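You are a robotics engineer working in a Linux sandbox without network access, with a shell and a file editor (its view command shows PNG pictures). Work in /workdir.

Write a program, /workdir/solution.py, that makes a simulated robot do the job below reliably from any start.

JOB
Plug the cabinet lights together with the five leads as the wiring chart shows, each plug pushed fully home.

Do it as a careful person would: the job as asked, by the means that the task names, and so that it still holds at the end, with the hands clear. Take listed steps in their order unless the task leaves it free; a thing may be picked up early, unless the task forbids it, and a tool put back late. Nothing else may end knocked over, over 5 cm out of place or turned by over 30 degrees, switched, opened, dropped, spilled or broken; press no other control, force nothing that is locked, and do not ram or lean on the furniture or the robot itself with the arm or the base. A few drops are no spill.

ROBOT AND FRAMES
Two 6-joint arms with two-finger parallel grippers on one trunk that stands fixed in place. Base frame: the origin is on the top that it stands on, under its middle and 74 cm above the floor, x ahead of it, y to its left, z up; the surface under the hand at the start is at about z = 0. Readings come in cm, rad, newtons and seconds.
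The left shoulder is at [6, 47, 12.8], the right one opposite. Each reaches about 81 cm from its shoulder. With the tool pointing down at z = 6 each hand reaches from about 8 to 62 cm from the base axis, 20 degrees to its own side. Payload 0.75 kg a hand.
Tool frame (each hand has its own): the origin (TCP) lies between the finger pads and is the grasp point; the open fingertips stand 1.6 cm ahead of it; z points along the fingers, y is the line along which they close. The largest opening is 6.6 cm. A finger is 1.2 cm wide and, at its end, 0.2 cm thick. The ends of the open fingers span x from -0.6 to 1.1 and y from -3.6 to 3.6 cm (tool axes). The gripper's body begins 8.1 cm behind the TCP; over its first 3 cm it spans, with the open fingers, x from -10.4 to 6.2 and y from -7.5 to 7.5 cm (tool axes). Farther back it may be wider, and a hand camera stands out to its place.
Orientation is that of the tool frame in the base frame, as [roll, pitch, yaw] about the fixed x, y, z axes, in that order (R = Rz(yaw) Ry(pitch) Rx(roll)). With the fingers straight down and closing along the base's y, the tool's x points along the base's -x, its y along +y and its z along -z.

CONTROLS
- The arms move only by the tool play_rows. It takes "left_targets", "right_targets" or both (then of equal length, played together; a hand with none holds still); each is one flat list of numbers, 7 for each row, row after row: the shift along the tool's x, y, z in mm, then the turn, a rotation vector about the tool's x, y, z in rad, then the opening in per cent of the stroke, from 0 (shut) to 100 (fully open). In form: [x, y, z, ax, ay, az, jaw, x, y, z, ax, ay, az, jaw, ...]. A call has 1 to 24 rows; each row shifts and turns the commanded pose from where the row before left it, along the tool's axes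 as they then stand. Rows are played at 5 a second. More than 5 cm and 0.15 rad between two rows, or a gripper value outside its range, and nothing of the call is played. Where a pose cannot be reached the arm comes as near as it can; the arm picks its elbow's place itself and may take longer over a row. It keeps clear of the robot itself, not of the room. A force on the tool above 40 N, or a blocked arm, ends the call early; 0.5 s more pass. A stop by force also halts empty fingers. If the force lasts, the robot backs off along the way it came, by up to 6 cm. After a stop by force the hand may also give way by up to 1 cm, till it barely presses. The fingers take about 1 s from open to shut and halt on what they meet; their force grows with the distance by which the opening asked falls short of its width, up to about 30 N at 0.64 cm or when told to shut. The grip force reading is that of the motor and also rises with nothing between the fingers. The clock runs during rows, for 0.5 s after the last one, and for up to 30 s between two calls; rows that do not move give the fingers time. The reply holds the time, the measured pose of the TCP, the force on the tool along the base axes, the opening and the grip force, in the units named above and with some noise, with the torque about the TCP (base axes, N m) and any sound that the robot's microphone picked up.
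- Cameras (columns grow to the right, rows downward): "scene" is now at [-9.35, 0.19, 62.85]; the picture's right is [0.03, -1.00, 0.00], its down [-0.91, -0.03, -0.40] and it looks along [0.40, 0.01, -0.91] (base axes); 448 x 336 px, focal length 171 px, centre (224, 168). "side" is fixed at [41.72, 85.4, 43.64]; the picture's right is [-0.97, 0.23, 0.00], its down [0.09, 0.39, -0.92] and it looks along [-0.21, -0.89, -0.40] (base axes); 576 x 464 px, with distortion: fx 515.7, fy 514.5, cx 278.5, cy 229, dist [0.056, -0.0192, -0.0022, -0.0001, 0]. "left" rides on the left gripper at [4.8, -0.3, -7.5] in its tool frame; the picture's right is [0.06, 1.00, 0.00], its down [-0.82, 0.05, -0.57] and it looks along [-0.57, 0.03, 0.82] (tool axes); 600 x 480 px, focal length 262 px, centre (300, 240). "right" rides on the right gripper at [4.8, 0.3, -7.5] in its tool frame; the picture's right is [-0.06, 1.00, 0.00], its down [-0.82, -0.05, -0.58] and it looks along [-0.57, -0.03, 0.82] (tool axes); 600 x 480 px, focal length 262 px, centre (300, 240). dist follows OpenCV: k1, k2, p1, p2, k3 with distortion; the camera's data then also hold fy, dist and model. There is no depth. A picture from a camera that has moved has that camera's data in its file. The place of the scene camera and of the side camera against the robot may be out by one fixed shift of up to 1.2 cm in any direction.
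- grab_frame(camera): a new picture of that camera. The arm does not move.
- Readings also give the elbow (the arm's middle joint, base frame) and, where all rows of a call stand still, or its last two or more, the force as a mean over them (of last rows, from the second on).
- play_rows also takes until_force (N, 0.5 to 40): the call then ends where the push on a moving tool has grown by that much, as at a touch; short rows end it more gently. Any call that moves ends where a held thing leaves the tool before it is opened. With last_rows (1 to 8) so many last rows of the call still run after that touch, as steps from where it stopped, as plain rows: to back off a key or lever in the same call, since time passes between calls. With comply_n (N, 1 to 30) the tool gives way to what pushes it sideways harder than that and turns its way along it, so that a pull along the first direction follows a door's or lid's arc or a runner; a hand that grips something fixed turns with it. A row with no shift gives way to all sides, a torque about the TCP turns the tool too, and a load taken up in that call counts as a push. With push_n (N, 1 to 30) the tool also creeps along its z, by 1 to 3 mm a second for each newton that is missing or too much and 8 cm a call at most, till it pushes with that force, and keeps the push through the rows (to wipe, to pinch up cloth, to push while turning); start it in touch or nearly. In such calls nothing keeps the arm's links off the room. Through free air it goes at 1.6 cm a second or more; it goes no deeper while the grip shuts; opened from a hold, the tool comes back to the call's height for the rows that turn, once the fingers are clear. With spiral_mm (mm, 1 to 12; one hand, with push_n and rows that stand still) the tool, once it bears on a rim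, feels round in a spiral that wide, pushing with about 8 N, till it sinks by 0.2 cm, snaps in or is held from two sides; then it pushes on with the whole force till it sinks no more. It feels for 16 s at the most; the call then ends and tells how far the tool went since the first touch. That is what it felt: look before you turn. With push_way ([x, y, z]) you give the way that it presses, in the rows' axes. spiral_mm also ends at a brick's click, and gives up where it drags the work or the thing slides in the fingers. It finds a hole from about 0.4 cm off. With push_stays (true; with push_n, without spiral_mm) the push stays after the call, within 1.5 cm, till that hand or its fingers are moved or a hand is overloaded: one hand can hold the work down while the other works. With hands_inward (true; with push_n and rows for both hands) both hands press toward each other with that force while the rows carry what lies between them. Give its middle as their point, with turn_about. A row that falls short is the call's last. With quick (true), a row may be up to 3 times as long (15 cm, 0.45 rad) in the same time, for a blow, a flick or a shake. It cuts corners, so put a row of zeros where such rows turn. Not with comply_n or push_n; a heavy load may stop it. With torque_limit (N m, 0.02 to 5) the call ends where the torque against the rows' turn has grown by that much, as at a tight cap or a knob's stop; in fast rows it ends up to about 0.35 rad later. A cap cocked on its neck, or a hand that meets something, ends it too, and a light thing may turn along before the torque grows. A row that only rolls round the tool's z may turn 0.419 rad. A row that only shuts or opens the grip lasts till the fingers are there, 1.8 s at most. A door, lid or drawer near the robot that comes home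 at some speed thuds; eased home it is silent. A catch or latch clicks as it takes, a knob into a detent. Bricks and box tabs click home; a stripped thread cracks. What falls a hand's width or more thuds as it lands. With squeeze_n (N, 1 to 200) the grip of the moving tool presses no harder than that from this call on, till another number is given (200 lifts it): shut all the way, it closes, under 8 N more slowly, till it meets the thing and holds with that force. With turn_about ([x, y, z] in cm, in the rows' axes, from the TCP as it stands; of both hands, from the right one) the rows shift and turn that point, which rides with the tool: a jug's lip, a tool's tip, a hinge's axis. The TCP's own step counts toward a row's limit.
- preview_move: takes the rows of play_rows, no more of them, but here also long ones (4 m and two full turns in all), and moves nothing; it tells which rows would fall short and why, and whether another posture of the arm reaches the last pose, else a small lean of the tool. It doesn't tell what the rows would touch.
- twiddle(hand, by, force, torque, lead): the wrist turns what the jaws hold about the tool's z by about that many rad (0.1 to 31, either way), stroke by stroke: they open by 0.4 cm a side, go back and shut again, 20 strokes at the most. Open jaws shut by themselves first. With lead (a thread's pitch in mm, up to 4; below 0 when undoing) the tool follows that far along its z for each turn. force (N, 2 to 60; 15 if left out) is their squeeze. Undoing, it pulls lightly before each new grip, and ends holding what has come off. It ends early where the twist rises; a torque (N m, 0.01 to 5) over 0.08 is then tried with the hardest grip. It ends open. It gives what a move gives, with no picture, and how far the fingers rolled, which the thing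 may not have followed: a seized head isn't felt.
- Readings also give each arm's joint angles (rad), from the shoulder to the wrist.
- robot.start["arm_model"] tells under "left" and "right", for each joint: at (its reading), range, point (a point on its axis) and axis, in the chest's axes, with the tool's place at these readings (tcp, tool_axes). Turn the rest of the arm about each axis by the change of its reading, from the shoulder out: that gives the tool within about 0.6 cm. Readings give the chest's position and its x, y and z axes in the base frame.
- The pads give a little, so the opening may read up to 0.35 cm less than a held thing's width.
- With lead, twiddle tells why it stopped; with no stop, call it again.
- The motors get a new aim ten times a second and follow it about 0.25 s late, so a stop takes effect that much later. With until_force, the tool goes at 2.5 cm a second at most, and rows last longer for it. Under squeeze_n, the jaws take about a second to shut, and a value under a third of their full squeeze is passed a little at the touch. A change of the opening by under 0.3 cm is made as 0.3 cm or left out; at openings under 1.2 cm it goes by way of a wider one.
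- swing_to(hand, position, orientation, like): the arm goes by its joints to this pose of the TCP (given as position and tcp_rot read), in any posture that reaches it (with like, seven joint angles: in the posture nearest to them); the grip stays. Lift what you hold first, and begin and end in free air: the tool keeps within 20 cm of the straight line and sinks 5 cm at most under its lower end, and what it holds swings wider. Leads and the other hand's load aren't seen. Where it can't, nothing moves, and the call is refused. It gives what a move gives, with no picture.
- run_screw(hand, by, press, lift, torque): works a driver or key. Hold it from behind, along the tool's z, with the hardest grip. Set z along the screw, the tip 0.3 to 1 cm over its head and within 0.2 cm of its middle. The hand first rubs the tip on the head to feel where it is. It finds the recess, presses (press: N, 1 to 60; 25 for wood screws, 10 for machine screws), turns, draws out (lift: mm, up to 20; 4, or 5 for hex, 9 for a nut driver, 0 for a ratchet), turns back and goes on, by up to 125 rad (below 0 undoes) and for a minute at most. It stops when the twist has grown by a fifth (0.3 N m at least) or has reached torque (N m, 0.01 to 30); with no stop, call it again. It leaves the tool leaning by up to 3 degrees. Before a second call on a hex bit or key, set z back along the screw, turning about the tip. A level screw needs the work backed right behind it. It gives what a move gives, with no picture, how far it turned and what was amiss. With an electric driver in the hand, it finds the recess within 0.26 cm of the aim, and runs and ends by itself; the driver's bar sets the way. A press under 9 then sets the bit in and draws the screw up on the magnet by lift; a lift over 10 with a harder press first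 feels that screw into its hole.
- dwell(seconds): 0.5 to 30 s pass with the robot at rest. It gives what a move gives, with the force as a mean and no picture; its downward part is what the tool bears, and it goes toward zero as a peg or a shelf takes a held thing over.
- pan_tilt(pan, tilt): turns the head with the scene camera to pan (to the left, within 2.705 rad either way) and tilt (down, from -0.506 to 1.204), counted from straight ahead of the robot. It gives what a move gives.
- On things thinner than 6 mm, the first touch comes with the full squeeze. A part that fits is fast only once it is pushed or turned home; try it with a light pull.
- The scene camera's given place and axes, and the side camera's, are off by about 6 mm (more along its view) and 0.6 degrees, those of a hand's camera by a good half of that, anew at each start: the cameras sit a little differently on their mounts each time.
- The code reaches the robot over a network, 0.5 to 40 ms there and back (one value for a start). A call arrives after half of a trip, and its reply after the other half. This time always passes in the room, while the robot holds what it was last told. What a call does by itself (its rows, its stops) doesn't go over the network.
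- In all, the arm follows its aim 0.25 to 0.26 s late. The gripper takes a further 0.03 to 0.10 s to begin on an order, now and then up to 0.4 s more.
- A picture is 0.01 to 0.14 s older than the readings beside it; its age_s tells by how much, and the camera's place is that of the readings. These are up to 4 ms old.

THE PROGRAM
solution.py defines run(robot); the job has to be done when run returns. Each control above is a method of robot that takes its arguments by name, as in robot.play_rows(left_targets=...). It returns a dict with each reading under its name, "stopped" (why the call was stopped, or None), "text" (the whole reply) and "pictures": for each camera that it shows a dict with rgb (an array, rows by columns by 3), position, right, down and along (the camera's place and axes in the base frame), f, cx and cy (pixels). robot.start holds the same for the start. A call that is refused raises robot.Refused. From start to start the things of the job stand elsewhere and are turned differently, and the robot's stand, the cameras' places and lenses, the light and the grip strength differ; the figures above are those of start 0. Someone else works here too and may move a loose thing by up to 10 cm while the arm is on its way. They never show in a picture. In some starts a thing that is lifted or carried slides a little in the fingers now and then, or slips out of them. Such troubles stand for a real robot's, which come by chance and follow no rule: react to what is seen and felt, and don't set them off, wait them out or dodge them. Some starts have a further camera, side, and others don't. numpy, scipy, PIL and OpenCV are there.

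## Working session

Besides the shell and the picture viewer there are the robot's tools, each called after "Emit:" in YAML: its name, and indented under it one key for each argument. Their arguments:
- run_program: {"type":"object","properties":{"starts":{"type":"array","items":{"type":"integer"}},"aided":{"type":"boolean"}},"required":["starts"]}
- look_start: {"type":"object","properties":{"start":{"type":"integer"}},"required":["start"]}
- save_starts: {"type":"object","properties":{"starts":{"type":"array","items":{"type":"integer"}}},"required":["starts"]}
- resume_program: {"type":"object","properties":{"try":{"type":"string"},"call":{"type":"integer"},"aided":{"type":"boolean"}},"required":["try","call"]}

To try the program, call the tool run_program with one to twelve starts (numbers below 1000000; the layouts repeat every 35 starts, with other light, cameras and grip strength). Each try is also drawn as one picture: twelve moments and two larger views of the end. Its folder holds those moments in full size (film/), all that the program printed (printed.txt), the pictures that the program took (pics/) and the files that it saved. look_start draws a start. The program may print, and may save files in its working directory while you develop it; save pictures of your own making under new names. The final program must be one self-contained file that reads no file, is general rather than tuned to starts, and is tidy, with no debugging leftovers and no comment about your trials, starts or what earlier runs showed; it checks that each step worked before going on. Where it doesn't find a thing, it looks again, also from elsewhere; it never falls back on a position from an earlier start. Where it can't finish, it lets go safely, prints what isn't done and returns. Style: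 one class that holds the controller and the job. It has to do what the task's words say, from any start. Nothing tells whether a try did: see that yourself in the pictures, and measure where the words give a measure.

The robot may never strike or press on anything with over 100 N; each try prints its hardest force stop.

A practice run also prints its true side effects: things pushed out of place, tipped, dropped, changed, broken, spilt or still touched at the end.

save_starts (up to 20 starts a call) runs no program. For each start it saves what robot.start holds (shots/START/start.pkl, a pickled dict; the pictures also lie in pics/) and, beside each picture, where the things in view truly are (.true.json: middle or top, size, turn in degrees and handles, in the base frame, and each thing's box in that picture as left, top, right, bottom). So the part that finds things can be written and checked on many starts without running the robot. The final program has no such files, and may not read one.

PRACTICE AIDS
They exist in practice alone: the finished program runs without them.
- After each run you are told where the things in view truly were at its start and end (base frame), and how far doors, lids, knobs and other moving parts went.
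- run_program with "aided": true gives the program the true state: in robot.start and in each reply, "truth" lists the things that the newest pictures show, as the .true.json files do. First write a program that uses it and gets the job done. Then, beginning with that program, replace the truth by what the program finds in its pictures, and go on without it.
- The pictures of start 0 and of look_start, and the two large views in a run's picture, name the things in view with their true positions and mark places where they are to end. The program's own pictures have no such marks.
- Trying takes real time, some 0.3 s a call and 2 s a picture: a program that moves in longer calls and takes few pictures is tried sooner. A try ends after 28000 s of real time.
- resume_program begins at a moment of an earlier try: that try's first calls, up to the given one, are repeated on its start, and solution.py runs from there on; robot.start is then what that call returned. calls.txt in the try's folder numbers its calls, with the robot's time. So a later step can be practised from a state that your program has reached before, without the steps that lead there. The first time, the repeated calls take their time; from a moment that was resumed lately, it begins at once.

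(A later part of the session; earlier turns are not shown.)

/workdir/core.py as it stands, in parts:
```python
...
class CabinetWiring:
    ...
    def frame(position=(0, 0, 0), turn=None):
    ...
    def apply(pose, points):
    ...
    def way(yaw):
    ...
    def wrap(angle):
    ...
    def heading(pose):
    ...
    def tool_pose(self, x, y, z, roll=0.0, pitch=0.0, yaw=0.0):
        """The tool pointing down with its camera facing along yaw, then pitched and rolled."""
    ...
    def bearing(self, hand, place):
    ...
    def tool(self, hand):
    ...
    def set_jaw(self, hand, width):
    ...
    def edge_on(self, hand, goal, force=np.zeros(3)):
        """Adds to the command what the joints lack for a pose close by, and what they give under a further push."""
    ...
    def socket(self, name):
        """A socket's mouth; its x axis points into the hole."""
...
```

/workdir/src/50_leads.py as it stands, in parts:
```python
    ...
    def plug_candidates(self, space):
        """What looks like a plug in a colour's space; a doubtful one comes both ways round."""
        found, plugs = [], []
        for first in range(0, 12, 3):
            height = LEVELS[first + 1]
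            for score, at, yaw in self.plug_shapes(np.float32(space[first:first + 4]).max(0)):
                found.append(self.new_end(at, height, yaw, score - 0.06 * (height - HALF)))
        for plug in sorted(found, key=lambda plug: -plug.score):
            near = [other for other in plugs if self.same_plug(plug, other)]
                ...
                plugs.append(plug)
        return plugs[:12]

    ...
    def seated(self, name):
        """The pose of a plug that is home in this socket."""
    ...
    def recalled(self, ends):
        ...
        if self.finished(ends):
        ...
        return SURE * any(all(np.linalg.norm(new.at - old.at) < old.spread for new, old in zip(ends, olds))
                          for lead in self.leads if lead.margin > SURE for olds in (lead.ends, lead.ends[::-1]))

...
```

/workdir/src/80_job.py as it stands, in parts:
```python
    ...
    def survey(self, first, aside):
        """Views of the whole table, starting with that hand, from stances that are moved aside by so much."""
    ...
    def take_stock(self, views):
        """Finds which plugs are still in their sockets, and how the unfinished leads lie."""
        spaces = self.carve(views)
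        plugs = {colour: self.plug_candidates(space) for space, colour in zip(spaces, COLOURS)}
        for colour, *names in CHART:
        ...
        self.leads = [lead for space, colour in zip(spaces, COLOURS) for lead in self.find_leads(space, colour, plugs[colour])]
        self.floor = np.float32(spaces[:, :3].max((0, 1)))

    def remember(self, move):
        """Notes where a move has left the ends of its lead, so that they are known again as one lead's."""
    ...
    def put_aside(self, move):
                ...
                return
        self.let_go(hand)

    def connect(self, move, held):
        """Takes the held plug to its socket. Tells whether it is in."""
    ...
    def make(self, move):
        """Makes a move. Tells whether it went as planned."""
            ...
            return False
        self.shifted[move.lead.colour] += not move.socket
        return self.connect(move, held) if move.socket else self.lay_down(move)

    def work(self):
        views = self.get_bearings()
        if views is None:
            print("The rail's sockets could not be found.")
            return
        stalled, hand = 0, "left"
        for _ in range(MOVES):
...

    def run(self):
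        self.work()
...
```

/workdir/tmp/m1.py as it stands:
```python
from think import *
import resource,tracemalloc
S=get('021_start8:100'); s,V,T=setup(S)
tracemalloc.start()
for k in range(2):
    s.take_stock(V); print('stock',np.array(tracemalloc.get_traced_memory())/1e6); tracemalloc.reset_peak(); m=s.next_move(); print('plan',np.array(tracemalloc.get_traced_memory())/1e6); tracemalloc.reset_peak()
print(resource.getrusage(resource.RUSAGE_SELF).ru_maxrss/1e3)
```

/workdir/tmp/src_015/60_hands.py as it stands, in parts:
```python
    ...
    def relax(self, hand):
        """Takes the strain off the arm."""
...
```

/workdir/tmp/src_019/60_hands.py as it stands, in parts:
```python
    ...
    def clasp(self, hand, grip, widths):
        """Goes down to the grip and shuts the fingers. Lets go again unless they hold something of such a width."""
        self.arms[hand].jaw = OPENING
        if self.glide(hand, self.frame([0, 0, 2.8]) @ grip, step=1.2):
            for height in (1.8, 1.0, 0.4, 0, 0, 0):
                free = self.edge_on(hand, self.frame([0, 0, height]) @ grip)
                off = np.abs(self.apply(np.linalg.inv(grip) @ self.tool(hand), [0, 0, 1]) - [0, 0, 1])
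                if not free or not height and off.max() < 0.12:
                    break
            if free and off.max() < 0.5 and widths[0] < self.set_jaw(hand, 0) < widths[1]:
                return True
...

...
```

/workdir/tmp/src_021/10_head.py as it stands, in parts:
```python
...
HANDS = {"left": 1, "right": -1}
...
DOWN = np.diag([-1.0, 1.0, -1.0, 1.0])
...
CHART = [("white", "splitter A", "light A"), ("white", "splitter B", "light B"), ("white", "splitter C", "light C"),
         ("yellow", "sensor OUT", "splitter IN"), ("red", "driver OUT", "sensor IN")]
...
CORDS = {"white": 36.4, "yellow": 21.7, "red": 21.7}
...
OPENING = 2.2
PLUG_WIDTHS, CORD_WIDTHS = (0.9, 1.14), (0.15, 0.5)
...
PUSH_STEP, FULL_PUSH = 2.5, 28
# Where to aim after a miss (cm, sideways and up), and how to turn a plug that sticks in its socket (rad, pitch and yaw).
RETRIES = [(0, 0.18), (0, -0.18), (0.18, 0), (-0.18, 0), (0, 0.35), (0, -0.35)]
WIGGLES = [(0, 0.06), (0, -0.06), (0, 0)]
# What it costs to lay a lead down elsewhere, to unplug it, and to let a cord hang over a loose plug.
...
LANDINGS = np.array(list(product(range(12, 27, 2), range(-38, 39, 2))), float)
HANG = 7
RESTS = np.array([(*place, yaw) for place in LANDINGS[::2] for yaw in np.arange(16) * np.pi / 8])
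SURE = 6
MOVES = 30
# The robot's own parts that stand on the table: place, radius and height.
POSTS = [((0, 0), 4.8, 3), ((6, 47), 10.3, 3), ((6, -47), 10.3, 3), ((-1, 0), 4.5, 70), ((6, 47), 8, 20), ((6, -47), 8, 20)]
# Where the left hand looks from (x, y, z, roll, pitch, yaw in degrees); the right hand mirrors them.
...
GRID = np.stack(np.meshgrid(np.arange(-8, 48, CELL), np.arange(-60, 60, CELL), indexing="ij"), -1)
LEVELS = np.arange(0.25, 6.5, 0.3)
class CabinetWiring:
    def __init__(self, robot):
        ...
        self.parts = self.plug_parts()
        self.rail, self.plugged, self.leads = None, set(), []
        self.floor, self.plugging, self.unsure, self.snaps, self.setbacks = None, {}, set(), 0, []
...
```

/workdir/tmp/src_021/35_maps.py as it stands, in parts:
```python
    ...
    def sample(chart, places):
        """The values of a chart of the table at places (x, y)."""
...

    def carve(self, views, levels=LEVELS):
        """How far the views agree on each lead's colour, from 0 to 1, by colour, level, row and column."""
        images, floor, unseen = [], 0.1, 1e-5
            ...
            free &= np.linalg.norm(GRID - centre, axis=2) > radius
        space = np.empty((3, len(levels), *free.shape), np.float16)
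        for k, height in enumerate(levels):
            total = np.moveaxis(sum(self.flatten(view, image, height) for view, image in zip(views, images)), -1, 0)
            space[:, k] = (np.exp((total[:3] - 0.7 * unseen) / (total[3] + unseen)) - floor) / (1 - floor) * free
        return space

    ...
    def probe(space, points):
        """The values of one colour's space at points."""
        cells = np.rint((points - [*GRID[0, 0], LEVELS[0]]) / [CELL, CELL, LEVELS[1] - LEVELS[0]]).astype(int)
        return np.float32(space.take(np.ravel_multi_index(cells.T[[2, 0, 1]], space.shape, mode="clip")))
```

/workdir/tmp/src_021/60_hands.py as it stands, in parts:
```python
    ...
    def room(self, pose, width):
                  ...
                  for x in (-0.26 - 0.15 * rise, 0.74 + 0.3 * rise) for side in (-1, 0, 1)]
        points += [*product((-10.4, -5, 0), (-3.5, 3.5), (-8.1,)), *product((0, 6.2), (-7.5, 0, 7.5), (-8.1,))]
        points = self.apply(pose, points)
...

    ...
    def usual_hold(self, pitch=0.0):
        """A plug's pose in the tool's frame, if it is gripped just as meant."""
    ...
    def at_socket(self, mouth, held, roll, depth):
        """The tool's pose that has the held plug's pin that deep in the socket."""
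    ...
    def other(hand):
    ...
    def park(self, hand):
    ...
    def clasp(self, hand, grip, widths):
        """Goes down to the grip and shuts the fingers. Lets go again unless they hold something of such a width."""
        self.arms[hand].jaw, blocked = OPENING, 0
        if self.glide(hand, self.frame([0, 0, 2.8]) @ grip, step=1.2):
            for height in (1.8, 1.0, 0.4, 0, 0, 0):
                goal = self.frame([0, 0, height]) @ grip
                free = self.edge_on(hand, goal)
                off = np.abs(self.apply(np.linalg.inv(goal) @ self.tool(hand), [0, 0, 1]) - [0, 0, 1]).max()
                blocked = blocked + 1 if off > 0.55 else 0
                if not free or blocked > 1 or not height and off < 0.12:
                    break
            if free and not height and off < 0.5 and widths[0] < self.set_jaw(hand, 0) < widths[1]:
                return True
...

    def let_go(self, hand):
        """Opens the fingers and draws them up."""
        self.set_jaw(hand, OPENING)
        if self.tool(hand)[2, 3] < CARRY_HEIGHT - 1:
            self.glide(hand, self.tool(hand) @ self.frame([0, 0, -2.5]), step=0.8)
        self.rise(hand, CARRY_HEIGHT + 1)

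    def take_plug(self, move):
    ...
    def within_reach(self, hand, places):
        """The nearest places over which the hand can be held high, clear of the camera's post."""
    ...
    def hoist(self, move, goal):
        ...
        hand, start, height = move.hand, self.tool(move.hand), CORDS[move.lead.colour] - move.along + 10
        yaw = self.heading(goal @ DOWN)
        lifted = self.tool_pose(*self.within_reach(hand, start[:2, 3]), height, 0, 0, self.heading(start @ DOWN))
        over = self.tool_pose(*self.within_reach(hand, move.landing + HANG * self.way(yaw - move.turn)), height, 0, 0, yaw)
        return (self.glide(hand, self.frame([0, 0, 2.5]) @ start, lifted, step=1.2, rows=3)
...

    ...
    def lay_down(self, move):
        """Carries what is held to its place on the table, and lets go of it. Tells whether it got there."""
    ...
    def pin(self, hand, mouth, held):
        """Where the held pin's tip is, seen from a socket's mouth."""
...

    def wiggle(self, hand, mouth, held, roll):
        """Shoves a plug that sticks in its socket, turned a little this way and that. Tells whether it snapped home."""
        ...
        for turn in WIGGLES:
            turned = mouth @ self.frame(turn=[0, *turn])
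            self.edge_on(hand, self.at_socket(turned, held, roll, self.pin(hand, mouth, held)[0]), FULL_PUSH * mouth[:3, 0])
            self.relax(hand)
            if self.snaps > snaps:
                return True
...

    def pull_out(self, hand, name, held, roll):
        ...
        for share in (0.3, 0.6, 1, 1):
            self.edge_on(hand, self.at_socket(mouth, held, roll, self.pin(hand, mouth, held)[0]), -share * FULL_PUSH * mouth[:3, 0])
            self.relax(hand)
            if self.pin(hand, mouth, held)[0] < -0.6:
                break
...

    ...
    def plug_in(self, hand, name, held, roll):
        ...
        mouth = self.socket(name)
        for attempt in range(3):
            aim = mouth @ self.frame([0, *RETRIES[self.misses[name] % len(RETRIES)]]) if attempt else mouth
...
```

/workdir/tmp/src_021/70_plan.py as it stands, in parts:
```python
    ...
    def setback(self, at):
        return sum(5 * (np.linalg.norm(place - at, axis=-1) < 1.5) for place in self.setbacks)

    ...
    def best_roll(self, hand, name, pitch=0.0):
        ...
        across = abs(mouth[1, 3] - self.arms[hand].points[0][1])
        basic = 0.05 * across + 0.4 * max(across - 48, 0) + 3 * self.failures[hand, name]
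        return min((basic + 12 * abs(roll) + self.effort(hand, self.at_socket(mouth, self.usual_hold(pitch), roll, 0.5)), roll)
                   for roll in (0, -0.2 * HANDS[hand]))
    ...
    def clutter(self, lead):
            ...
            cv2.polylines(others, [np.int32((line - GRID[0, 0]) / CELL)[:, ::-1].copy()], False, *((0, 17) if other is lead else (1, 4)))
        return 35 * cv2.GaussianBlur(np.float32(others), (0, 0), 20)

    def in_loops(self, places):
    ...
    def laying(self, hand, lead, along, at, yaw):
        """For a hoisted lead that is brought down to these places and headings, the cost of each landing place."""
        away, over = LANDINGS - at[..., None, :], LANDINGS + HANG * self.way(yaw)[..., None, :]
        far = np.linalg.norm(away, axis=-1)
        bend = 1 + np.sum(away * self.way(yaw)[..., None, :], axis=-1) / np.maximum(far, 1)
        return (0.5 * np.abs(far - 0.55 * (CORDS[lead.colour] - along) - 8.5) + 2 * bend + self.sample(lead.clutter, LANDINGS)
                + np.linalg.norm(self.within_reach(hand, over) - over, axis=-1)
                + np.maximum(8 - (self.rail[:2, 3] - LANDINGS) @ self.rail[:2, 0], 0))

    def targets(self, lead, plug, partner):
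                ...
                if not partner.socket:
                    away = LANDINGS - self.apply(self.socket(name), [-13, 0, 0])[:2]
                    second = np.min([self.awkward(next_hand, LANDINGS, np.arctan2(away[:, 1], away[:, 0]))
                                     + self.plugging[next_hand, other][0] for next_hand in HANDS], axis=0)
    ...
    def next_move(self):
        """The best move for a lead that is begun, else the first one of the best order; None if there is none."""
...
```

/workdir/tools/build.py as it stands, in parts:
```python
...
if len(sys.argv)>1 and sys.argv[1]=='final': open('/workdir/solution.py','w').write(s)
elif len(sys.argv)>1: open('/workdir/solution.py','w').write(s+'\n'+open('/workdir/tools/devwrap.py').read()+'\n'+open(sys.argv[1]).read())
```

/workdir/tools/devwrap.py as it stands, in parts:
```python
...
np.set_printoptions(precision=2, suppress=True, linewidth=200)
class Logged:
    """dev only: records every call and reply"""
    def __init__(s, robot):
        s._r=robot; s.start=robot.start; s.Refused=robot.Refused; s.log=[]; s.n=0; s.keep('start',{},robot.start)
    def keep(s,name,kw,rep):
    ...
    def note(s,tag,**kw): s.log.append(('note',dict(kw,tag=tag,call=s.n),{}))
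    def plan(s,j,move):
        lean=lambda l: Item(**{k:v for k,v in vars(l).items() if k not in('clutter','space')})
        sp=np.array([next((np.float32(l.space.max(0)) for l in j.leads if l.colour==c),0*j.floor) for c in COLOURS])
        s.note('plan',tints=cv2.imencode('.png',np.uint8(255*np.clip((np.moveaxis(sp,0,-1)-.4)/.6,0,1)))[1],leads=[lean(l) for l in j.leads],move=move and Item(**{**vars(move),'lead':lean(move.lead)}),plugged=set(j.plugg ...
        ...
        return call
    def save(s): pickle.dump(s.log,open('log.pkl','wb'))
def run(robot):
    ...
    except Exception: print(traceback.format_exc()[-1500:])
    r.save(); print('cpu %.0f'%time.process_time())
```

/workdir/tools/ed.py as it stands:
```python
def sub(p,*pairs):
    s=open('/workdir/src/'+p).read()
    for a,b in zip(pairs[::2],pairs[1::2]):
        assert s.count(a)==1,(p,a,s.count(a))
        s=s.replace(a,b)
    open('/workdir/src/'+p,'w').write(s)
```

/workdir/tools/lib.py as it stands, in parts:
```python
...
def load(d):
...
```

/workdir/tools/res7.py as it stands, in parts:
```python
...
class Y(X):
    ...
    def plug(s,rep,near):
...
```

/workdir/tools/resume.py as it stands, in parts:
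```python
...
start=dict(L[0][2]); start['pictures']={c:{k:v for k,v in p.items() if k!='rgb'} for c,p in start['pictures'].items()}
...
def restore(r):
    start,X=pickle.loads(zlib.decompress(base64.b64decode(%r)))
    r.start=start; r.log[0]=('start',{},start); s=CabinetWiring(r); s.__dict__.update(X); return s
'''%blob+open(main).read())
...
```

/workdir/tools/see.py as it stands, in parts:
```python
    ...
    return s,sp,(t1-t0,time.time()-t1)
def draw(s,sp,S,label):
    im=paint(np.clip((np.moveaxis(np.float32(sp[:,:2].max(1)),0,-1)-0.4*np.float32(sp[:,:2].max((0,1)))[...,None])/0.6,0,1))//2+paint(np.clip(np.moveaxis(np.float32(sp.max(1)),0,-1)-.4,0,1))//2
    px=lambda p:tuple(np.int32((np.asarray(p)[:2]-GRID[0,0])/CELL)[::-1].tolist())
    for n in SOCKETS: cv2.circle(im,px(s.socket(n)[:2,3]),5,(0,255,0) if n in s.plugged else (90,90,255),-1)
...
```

View /workdir/tmp/a.png

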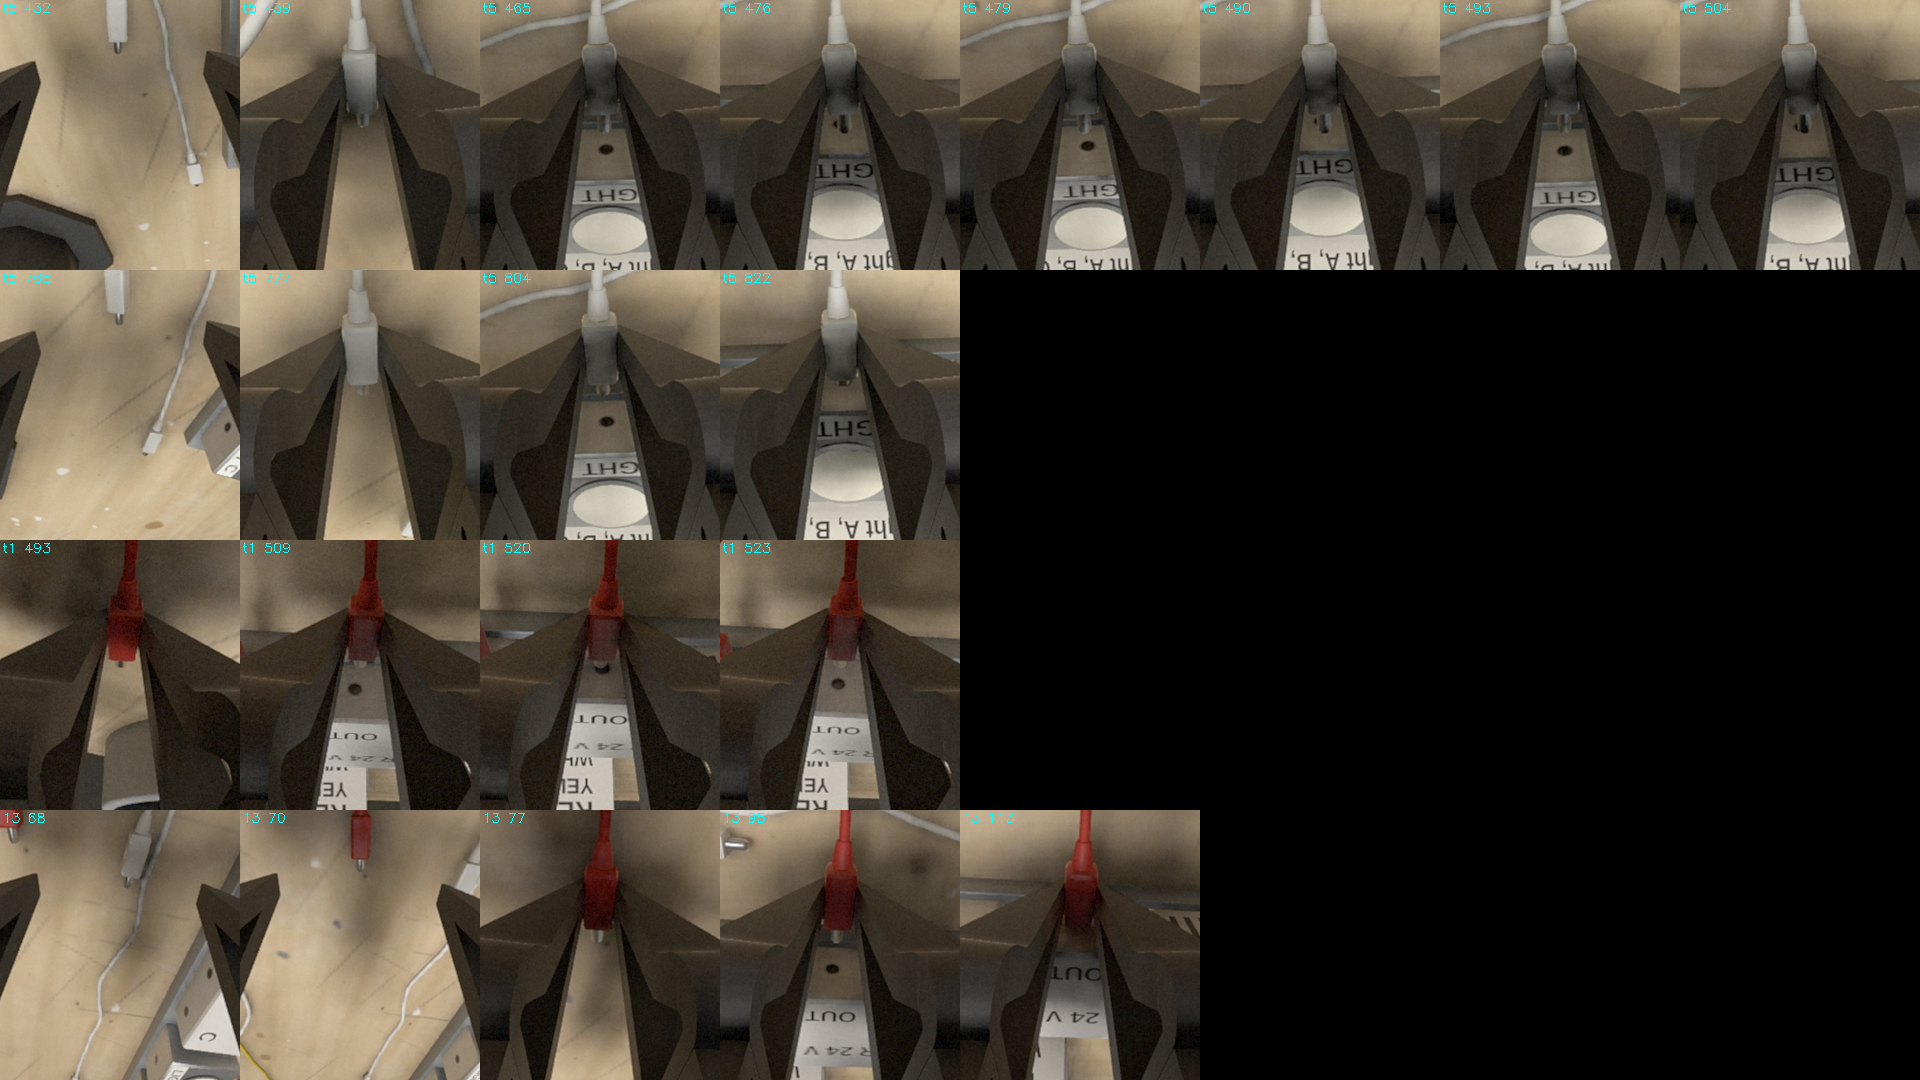

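```bash
cd /workdir && cat > tmp/e.py <<'EOF'
from ed import sub
sub('35_maps.py','''"""How far the views agree on each lead's colour, from 0 to 1, by colour, level, row and column."""''','''"""How far the views agree on each lead's colour, from 0 to 255, by colour, level, row and column."""''',
'def carve(self, views, levels=LEVELS):','def carve(self, views):',
'''        space = np.empty((3, len(levels), *free.shape), np.float16)
        for k, height in enumerate(levels):''','''        space = np.empty((3, len(LEVELS), *free.shape), np.uint8)
        for k, height in enumerate(LEVELS):''',
'''            space[:, k] = (np.exp((total[:3] - 0.7 * unseen) / (total[3] + unseen)) - floor) / (1 - floor) * free
''','''            shares = (np.exp((total[:3] - 0.7 * unseen) / (total[3] + unseen)) - floor) / (1 - floor)
            space[:, k] = np.clip(255 * shares, 0, 255) * free
''',
'''"""The values of one colour's space at points."""''','''"""The values of one colour's space at points, from 0 to 1."""''',
'''mode="clip")))''','''mode="clip"))) / 255''')
sub('50_leads.py','np.float32(space[first:first + 4]).max(0)','np.float32(space[first:first + 4].max(0)) / 255',
'''for lead in self.leads if lead.margin > SURE for olds in (lead.ends, lead.ends[::-1]))''','''for pair in self.known for olds in (pair, pair[::-1]))''')
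sub('10_head.py','self.rail, self.plugged, self.leads = None, set(), []','self.rail, self.plugged, self.leads, self.known = None, set(), [], []',
'HANG = 7','HANG = 6','MOVES = 30','MOVES = 45','((-1, 0), 4.5, 70)','((-1, 0), 5.5, 70)',
'RETRIES = [(0, 0.18), (0, -0.18), (0.18, 0), (-0.18, 0), (0, 0.35), (0, -0.35)]','RETRIES = [(0, 0.18), (0, -0.18), (0.18, 0), (-0.18, 0), (0, 0.35), (0, -0.35), (0.3, 0), (-0.3, 0)]')
sub('60_hands.py','''        self.arms[hand].jaw, blocked = OPENING, 0
''','''        self.arms[hand].jaw = OPENING
''','''                goal = self.frame([0, 0, height]) @ grip
                free = self.edge_on(hand, goal)
                off = np.abs(self.apply(np.linalg.inv(goal) @ self.tool(hand), [0, 0, 1]) - [0, 0, 1]).max()
                blocked = blocked + 1 if off > 0.55 else 0
                if not free or blocked > 1 or not height and off < 0.12:
                    break
            if free and not height and off < 0.5 and widths''','''                free = self.edge_on(hand, self.frame([0, 0, height]) @ grip)
                off = np.abs(self.apply(np.linalg.inv(grip) @ self.tool(hand), [0, 0, 1]) - [0, 0, 1]).max()
                if not free or self.state[hand + "_contact_force"][2] > 12 or off < 0.12:
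                    break
            if free and off < 0.5 and widths''',
'''*product((-10.4, -5, 0), (-3.5, 3.5), (-8.1,)), *product((0, 6.2), (-7.5, 0, 7.5), (-8.1,))]''','''*product((-10.4, -7, -3.5), (-3.5, 0, 3.5), (-8.1,)), *product((0, 3, 6.2), (-7.5, -4, 0, 4, 7.5), (-8.1,))]''',
'''        yaw = self.heading(goal @ DOWN)
        lifted = self.tool_pose(*self.within_reach(hand, start[:2, 3]), height, 0, 0, self.heading(start @ DOWN))
''','''        place, yaw = self.within_reach(hand, start[:2, 3]), self.heading(goal @ DOWN)
        wrist = np.clip(self.wrap(self.heading(start @ DOWN) - self.bearing(hand, start[:2, 3])), -2.4, 2.4)
        lifted = self.tool_pose(*place, height, 0, 0, self.bearing(hand, place) + wrist)
''',
'''    def wiggle(self, hand, mouth, held, roll):''','''    def shove(self, hand, mouth, held, roll, force):
        """Pushes a plug that is in its socket with this force at once, or pulls it, and eases off again."""
        self.edge_on(hand, self.at_socket(mouth, held, roll, self.pin(hand, mouth, held)[0]), force * mouth[:3, 0])
        self.relax(hand)

    def regrip(self, hand, mouth, roll):
        """Takes a fresh grip on a plug that stands in its socket. Tells whether it is still there."""
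        self.set_jaw(hand, OPENING)
        for _ in range(3):
            self.edge_on(hand, self.at_socket(mouth, self.usual_hold(), roll, 0.65))
        return self.set_jaw(hand, 0) > PLUG_WIDTHS[0]

    def wiggle(self, hand, mouth, held, roll):''',
'''            turned = mouth @ self.frame(turn=[0, *turn])
            self.edge_on(hand, self.at_socket(turned, held, roll, self.pin(hand, mouth, held)[0]), FULL_PUSH * mouth[:3, 0])
            self.relax(hand)
''','''            self.shove(hand, mouth @ self.frame(turn=[0, 0, turn]), held, roll, FULL_PUSH)
''',
'''            self.edge_on(hand, self.at_socket(mouth, held, roll, self.pin(hand, mouth, held)[0]), -share * FULL_PUSH * mouth[:3, 0])
            self.relax(hand)
''','''            self.shove(hand, mouth, held, roll, -share * FULL_PUSH)
''',
'''            self.set_jaw(hand, OPENING)
            for _ in range(3):
                self.edge_on(hand, self.at_socket(mouth, held, roll, 0.65))
            if self.set_jaw(hand, 0) < PLUG_WIDTHS[0]:
''','''            if not self.regrip(hand, mouth, roll):
''','for attempt in range(3):','for attempt in range(5):')
sub('10_head.py','WIGGLES = [(0, 0.06), (0, -0.06), (0, 0)]','WIGGLES = (0.06, -0.06, 0)','(rad, pitch and yaw)','(rad)')
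sub('70_plan.py','sum(5 * (np.linalg.norm(place - at','sum(7 * (np.linalg.norm(place - at',
'0.4 * max(across - 48, 0)','0.8 * max(across - 48, 0)','basic + 12 * abs(roll)','basic + 20 * abs(roll)',
'''        return 35 * cv2.GaussianBlur(np.float32(others), (0, 0), 20)
''','''        plugs = [end.at for other in self.leads if other is not lead for end in other.ends if not end.socket]
        return 35 * cv2.GaussianBlur(np.float32(others), (0, 0), 20) + sum(7 * np.exp(-np.sum((GRID - at) ** 2, axis=2) / 24) for at in plugs)
''',
'''        away, over = LANDINGS - at[..., None, :], LANDINGS + HANG * self.way(yaw)[..., None, :]
        far = np.linalg.norm(away, axis=-1)
        bend = 1 + np.sum(away * self.way(yaw)[..., None, :], axis=-1) / np.maximum(far, 1)
        return (0.5 * np.abs(far - 0.55 * (CORDS[lead.colour] - along) - 8.5) + 2 * bend + self.sample(lead.clutter, LANDINGS)
                + np.linalg.norm(self.within_reach(hand, over) - over, axis=-1)
                + np.maximum(8 - (self.rail[:2, 3] - LANDINGS) @ self.rail[:2, 0], 0))
''','''        ahead, length = self.way(yaw)[..., None, :], CORDS[lead.colour] - along - 3
        away, over = LANDINGS - at[..., None, :] + 7 * ahead, LANDINGS + HANG * ahead
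        far = np.maximum(np.linalg.norm(away, axis=-1), 1)
        # A long cord takes up slack in a bow, but a short one is stiff enough to push its plug on.
        slack = 0.4 * np.abs(far - min(length, 27)) + np.maximum(min(length, 19) - far, 0)
        return (slack + 2 * (1 + np.sum(away * ahead, axis=-1) / far) + self.sample(lead.clutter, LANDINGS)
                + np.linalg.norm(self.within_reach(hand, over) - over, axis=-1)
                + np.maximum(9 - (self.rail[:2, 3] - LANDINGS) @ self.rail[:2, 0], 0))
''',
'''                    away = LANDINGS - self.apply(self.socket(name), [-13, 0, 0])[:2]
''','''                    away = (LANDINGS - self.apply(self.seated(name), [-0.55 * CORDS[colour], 0, 0])[:2]) * [2, 1]
''')
sub('80_job.py','''        spaces = self.carve(views)
''','''        self.known = [lead.ends for lead in self.leads if lead.margin > SURE]
        self.leads = []
        spaces = self.carve(views)
''','np.float32(spaces[:, :3].max((0, 1)))','np.float32(spaces[:, :3].max((0, 1))) / 255',
'''                self.let_go(hand)
                self.plugged.add(move.socket)
''','''                self.robot.note("firm", stage=0, name=move.socket)
                self.shove(hand, mouth, held, move.roll, FULL_PUSH)
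                self.robot.note("firm", stage=1, name=move.socket)
                if self.regrip(hand, mouth, move.roll):
                    self.shove(hand, mouth, self.usual_hold(), move.roll, FULL_PUSH)
                self.robot.note("firm", stage=2, name=move.socket)
                self.let_go(hand)
                self.plugged.add(move.socket)
''',
'''        self.shifted[move.lead.colour] += not move.socket
        return self.connect(move, held) if move.socket else self.lay_down(move)
''','''        self.shifted[move.lead.colour] += not move.socket
        if not (self.connect(move, held) if move.socket else self.lay_down(move)):
            return False
        self.remember(move)
        if move.socket and not move.plug.socket:
            self.shifted.clear()
        return True
''')
s=open('src/80_job.py').read(); a=s.index('        stalled, hand = 0, "left"'); b=s.index('    def run(self)')
s=s[:a]+'''        idle, hand = 0, "left"
        for count in range(MOVES):
            self.take_stock(views)
            move = self.next_move()
            self.robot.plan(self, move)  # dev
            idle = 0 if move else idle + 1
            if not self.missing() and not self.unsure or idle > 3 or count == MOVES - 1:
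                break
            if move:
                hand = move.hand
                if not self.make(move):
                    self.setbacks.append(move.at)
            move = None
            views = self.survey(hand, (2, -2, 0)[count % 3])

    def missing(self):
        """The lines of the chart for which no lead was seen to join the two sockets."""
        joined = [{end.socket for end in lead.ends} for lead in self.leads]
        return [(colour, *names) for colour, *names in CHART if set(names) not in joined]

    def run(self):
        self.work()
        for hand in HANDS:
            self.park(hand)
        for colour, first, second in self.missing():
            print(f"Not done: the {colour} lead from {first} to {second}.")
        for name in self.unsure:
            print(f"The plug in {name} wasn't heard to snap home.")
'''
open('src/80_job.py','w').write(s)
p='tools/devwrap.py'; s=open(p).read()
s=s.replace('s.log=[]; s.n=0;',"s.log=Stream(); s.n=0;").replace("    def save(s): pickle.dump(s.log,open('log.pkl','wb'))","    def save(s): s.log.f.write(b'.'); s.log.f.close()")
s=s.replace("class Logged:","""class Stream:
    def __init__(s): s.f=open('log.pkl','wb'); s.f.write(b'\\x80\\x03]')
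    def append(s,x): s.f.write(pickle.dumps(x,3)[2:-1]+b'a')
class Logged:""").replace("np.float32(l.space.max(0))","np.float32(l.space.max(0))/255").replace("print('cpu %.0f'%time.process_time())","import resource; print('cpu %.0f rss %.0f'%(time.process_time(),resource.getrusage(resource.RUSAGE_SELF).ru_maxrss/1e3))")
open(p,'w').write(s)
p='tools/see.py'; s=open(p).read(); s=s.replace("def draw(s,sp,S,label):\n","def draw(s,sp,S,label):\n    sp=np.float16(sp)/255\n"); open(p,'w').write(s)
p='tools/resume.py'; s=open(p).read(); s=s.replace("r.log[0]=('start',{},start); ","r.note('restart',start=start); "); open(p,'w').write(s)
EOF
./py tmp/e.py && python3 tools/build.py && ./py tmp/m1.py && python3 - <<'EOF'
import pickle,numpy as np
f=open('/tmp/t.pkl','wb'); f.write(b'\x80\x03]')
a=np.arange(3)
for x in [('a',{'k':a,'j':a},{}),('b',{'k':'xx','l':['xx',a]},{})]: f.write(pickle.dumps(x,3)[2:-1]+b'a')
f.write(b'.'); f.close(); print(pickle.load(open('/tmp/t.pkl','rb')))
EOF
./py tools/think.py 021_start13:578 021_start14:61 021_start12:61 021_start12:526 021_start4:515 021_start5:61 021_start5:561 021_start18:61
```

```text
stock [ 45.14 162.35]
plan [ 72.04 159.58]
stock [ 92.88 212.87]
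plan [ 72.05 207.31]
455.972
[('a', {'k': array([0, 1, 2]), 'j': array([0, 1, 2])}, {}), ('b', {'k': 'xx', 'l': ['xx', array([0, 1, 2])]}, {})]
021_start13:578 6.5 3.0 r w at[ 13 -30] along 0 turn 0 lean [ 0.   -0.25  0.  ]  -> light B P[18  2] $14.5
021_start14:61 6.9 7.9 r w at[25 -2] along 0 turn 0 lean [0 0 0]  -> splitter A P[ 22 -22] $15.4
021_start12:61 6.3 7.1 l y at[23 -6] along 0 turn 0 lean [ 0.   0.  -0.2]  -> sensor OUT P[12 24] $9.3
021_start12:526 6.3 2.9 r w at[20 -5] along 0 turn 0 lean [0 0 0]  -> splitter A P[ 20 -22] $16.4
021_start4:515 7.1 2.2 r y at[ 27 -36] along 0 turn 0 lean [0 0 0]  -> SHIFT[14  4 45] P[ 12 -20] $19.9
021_start5:61 7.1 6.2 r y at[ 23 -13] along 0 turn 0 lean [0 0 0]  -> SHIFT[16  2 45] P[ 14 -22] $18.3
021_start5:561 7.6 3.1 r w at[ 19 -26] along 0 turn 0 lean [0 0 0]  -> light B P[16  2] $7.4
021_start18:61 6.6 7.6 r w at[ 23 -16] along 0 turn 0 lean [0 0 0]  -> splitter B P[ 22 -22] $13.3
```

View /workdir/tmp/a.png

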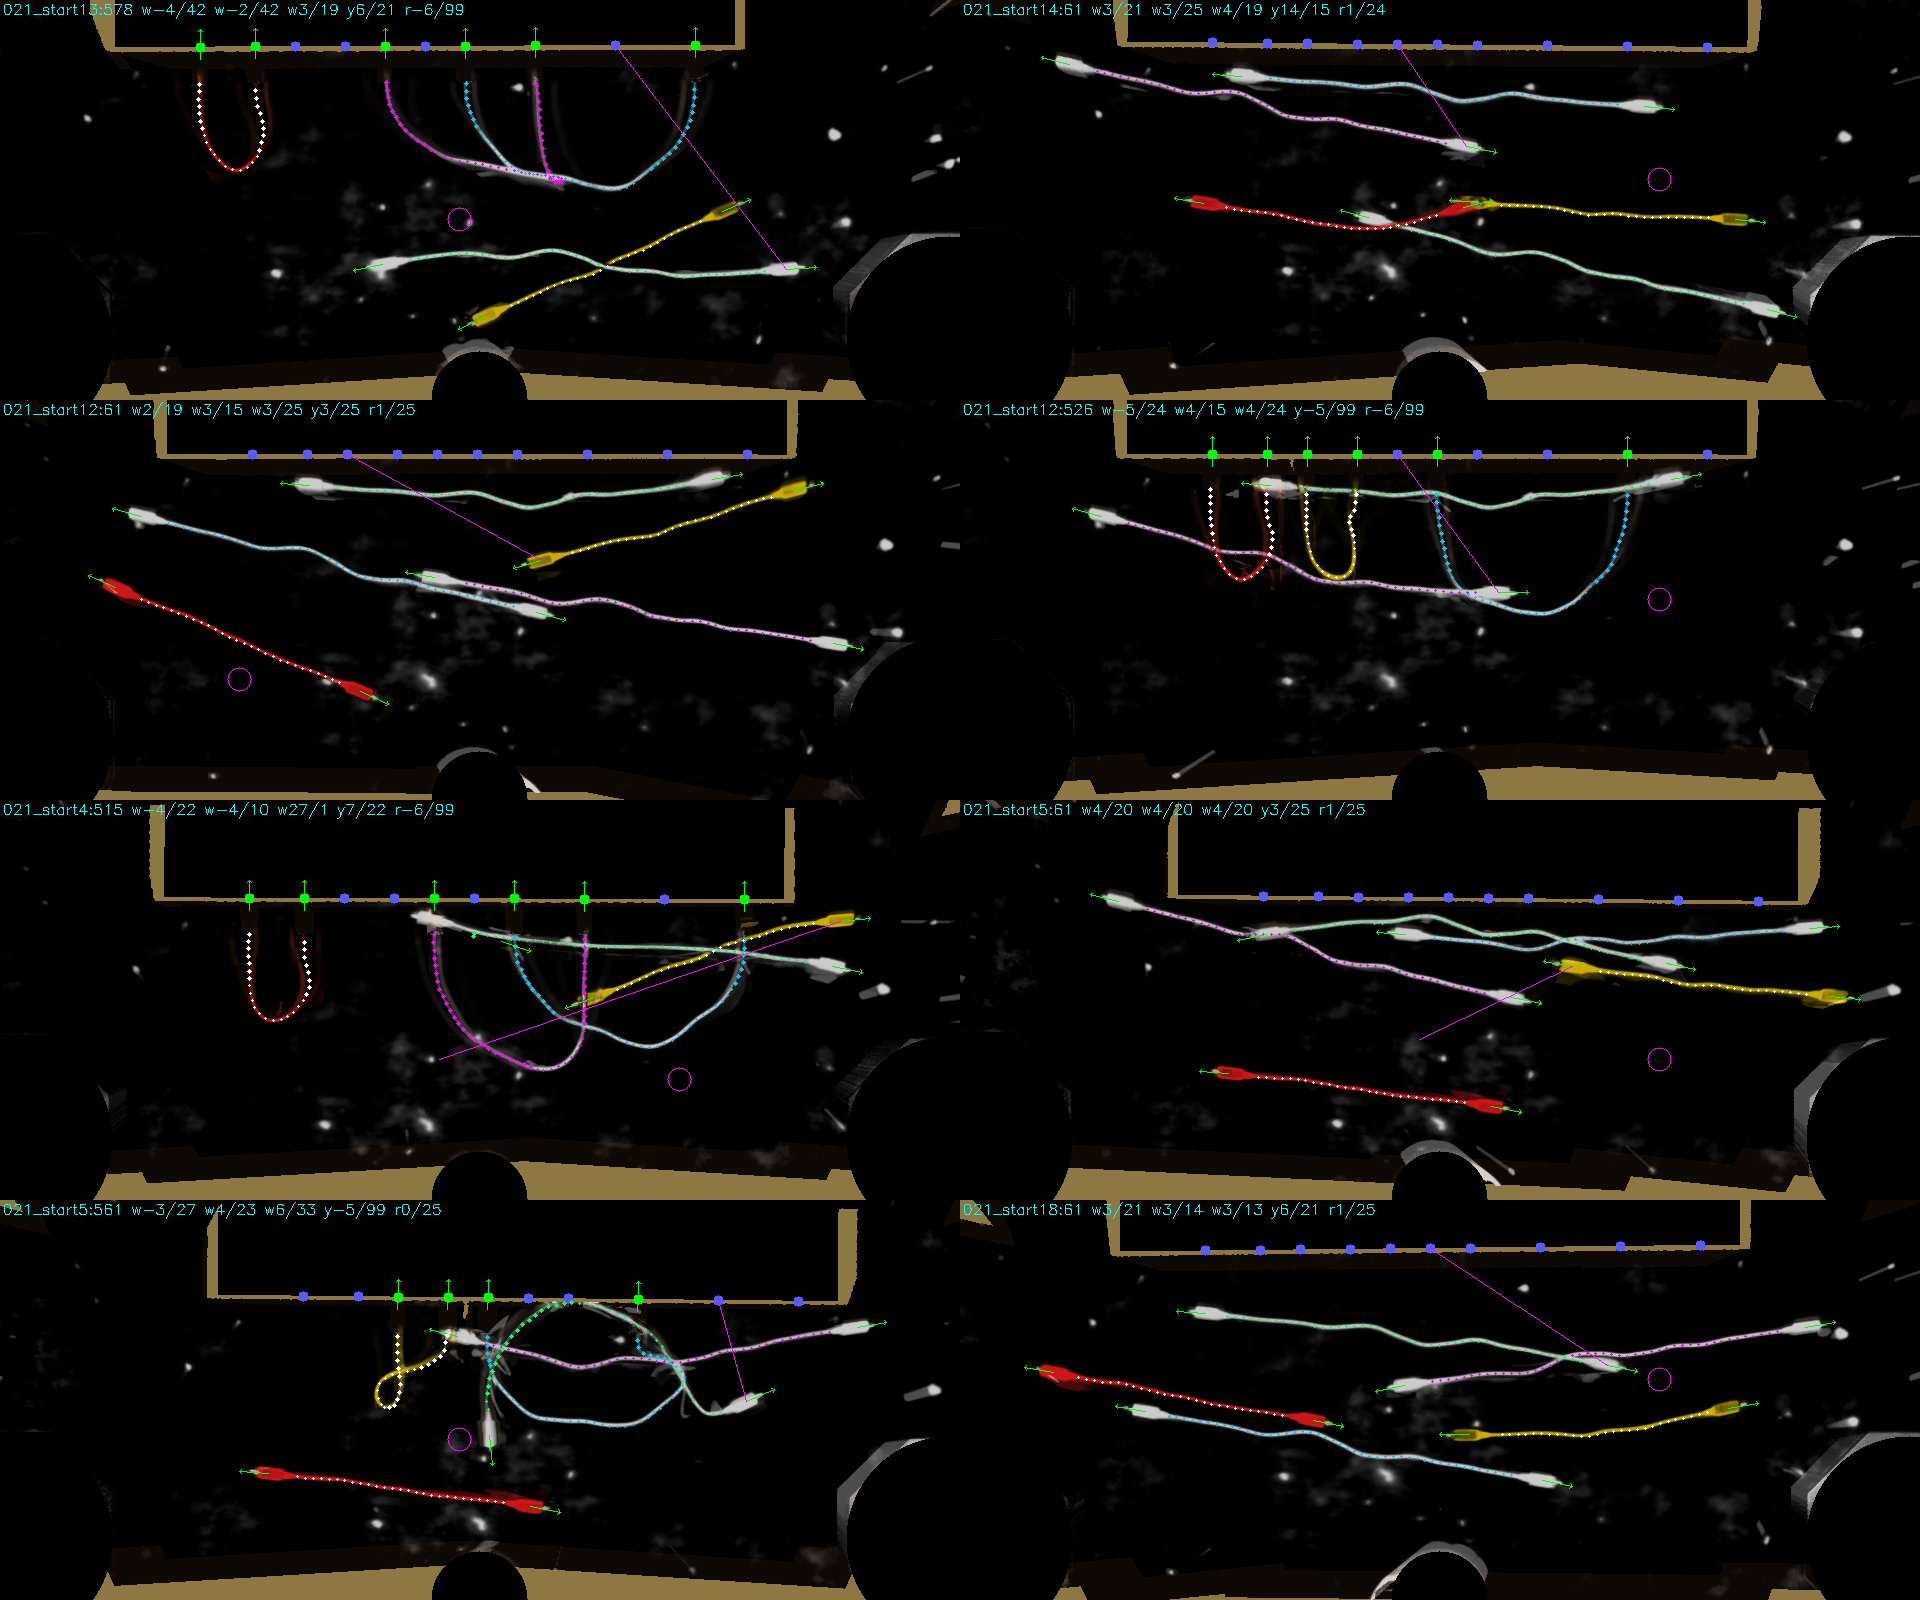

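```bash
cd /workdir && ls && wc -l src/* && cat tools/build.py && cat tools/job.py
```

```text
core.py
pics
py
runs
shots
solution.py
src
start0
tmp
tools
   79 src/10_head.py
  233 src/20_motion.py
  170 src/30_calib.py
   91 src/35_maps.py
   70 src/40_rail.py
  163 src/50_leads.py
   83 src/55_plug.py
  278 src/60_hands.py
  184 src/70_plan.py
  142 src/80_job.py
 1493 total
import sys,glob
parts=[open(f).read() for f in sorted(glob.glob('/workdir/src/[0-9]*.py'))]
s=parts[0]+''.join('\n'+p for p in parts[1:])
open('/workdir/core.py','w').write(s)
if len(sys.argv)>1 and sys.argv[1]=='final': open('/workdir/solution.py','w').write(s)
elif len(sys.argv)>1: open('/workdir/solution.py','w').write(s+'\n'+open('/workdir/tools/devwrap.py').read()+'\n'+open(sys.argv[1]).read())
def main(r):
    s=CabinetWiring(r); r.job=s
    def trace(name):
        f=getattr(s,name)
        def g(*a,**k):
            n=r.n; out=f(*a,**k); r.note('ret',name=name,out=out,first=n,args=[x for x in a if isinstance(x,(str,float,int,tuple,np.ndarray))]); return out
        setattr(s,name,g)
    for n in ('calibrate','find_rail','inspect','clasp','take_plug','take','carry','press','plug_in','connect','wiggle','push_home','lay_down','pull_out','put_aside'): trace(n)
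    try: s.run()
    finally:
        r.note('end',arms=s.arms,rail=s.rail,plugged=s.plugged)
        print('plugged',len(s.plugged),'calls',r.n)
```

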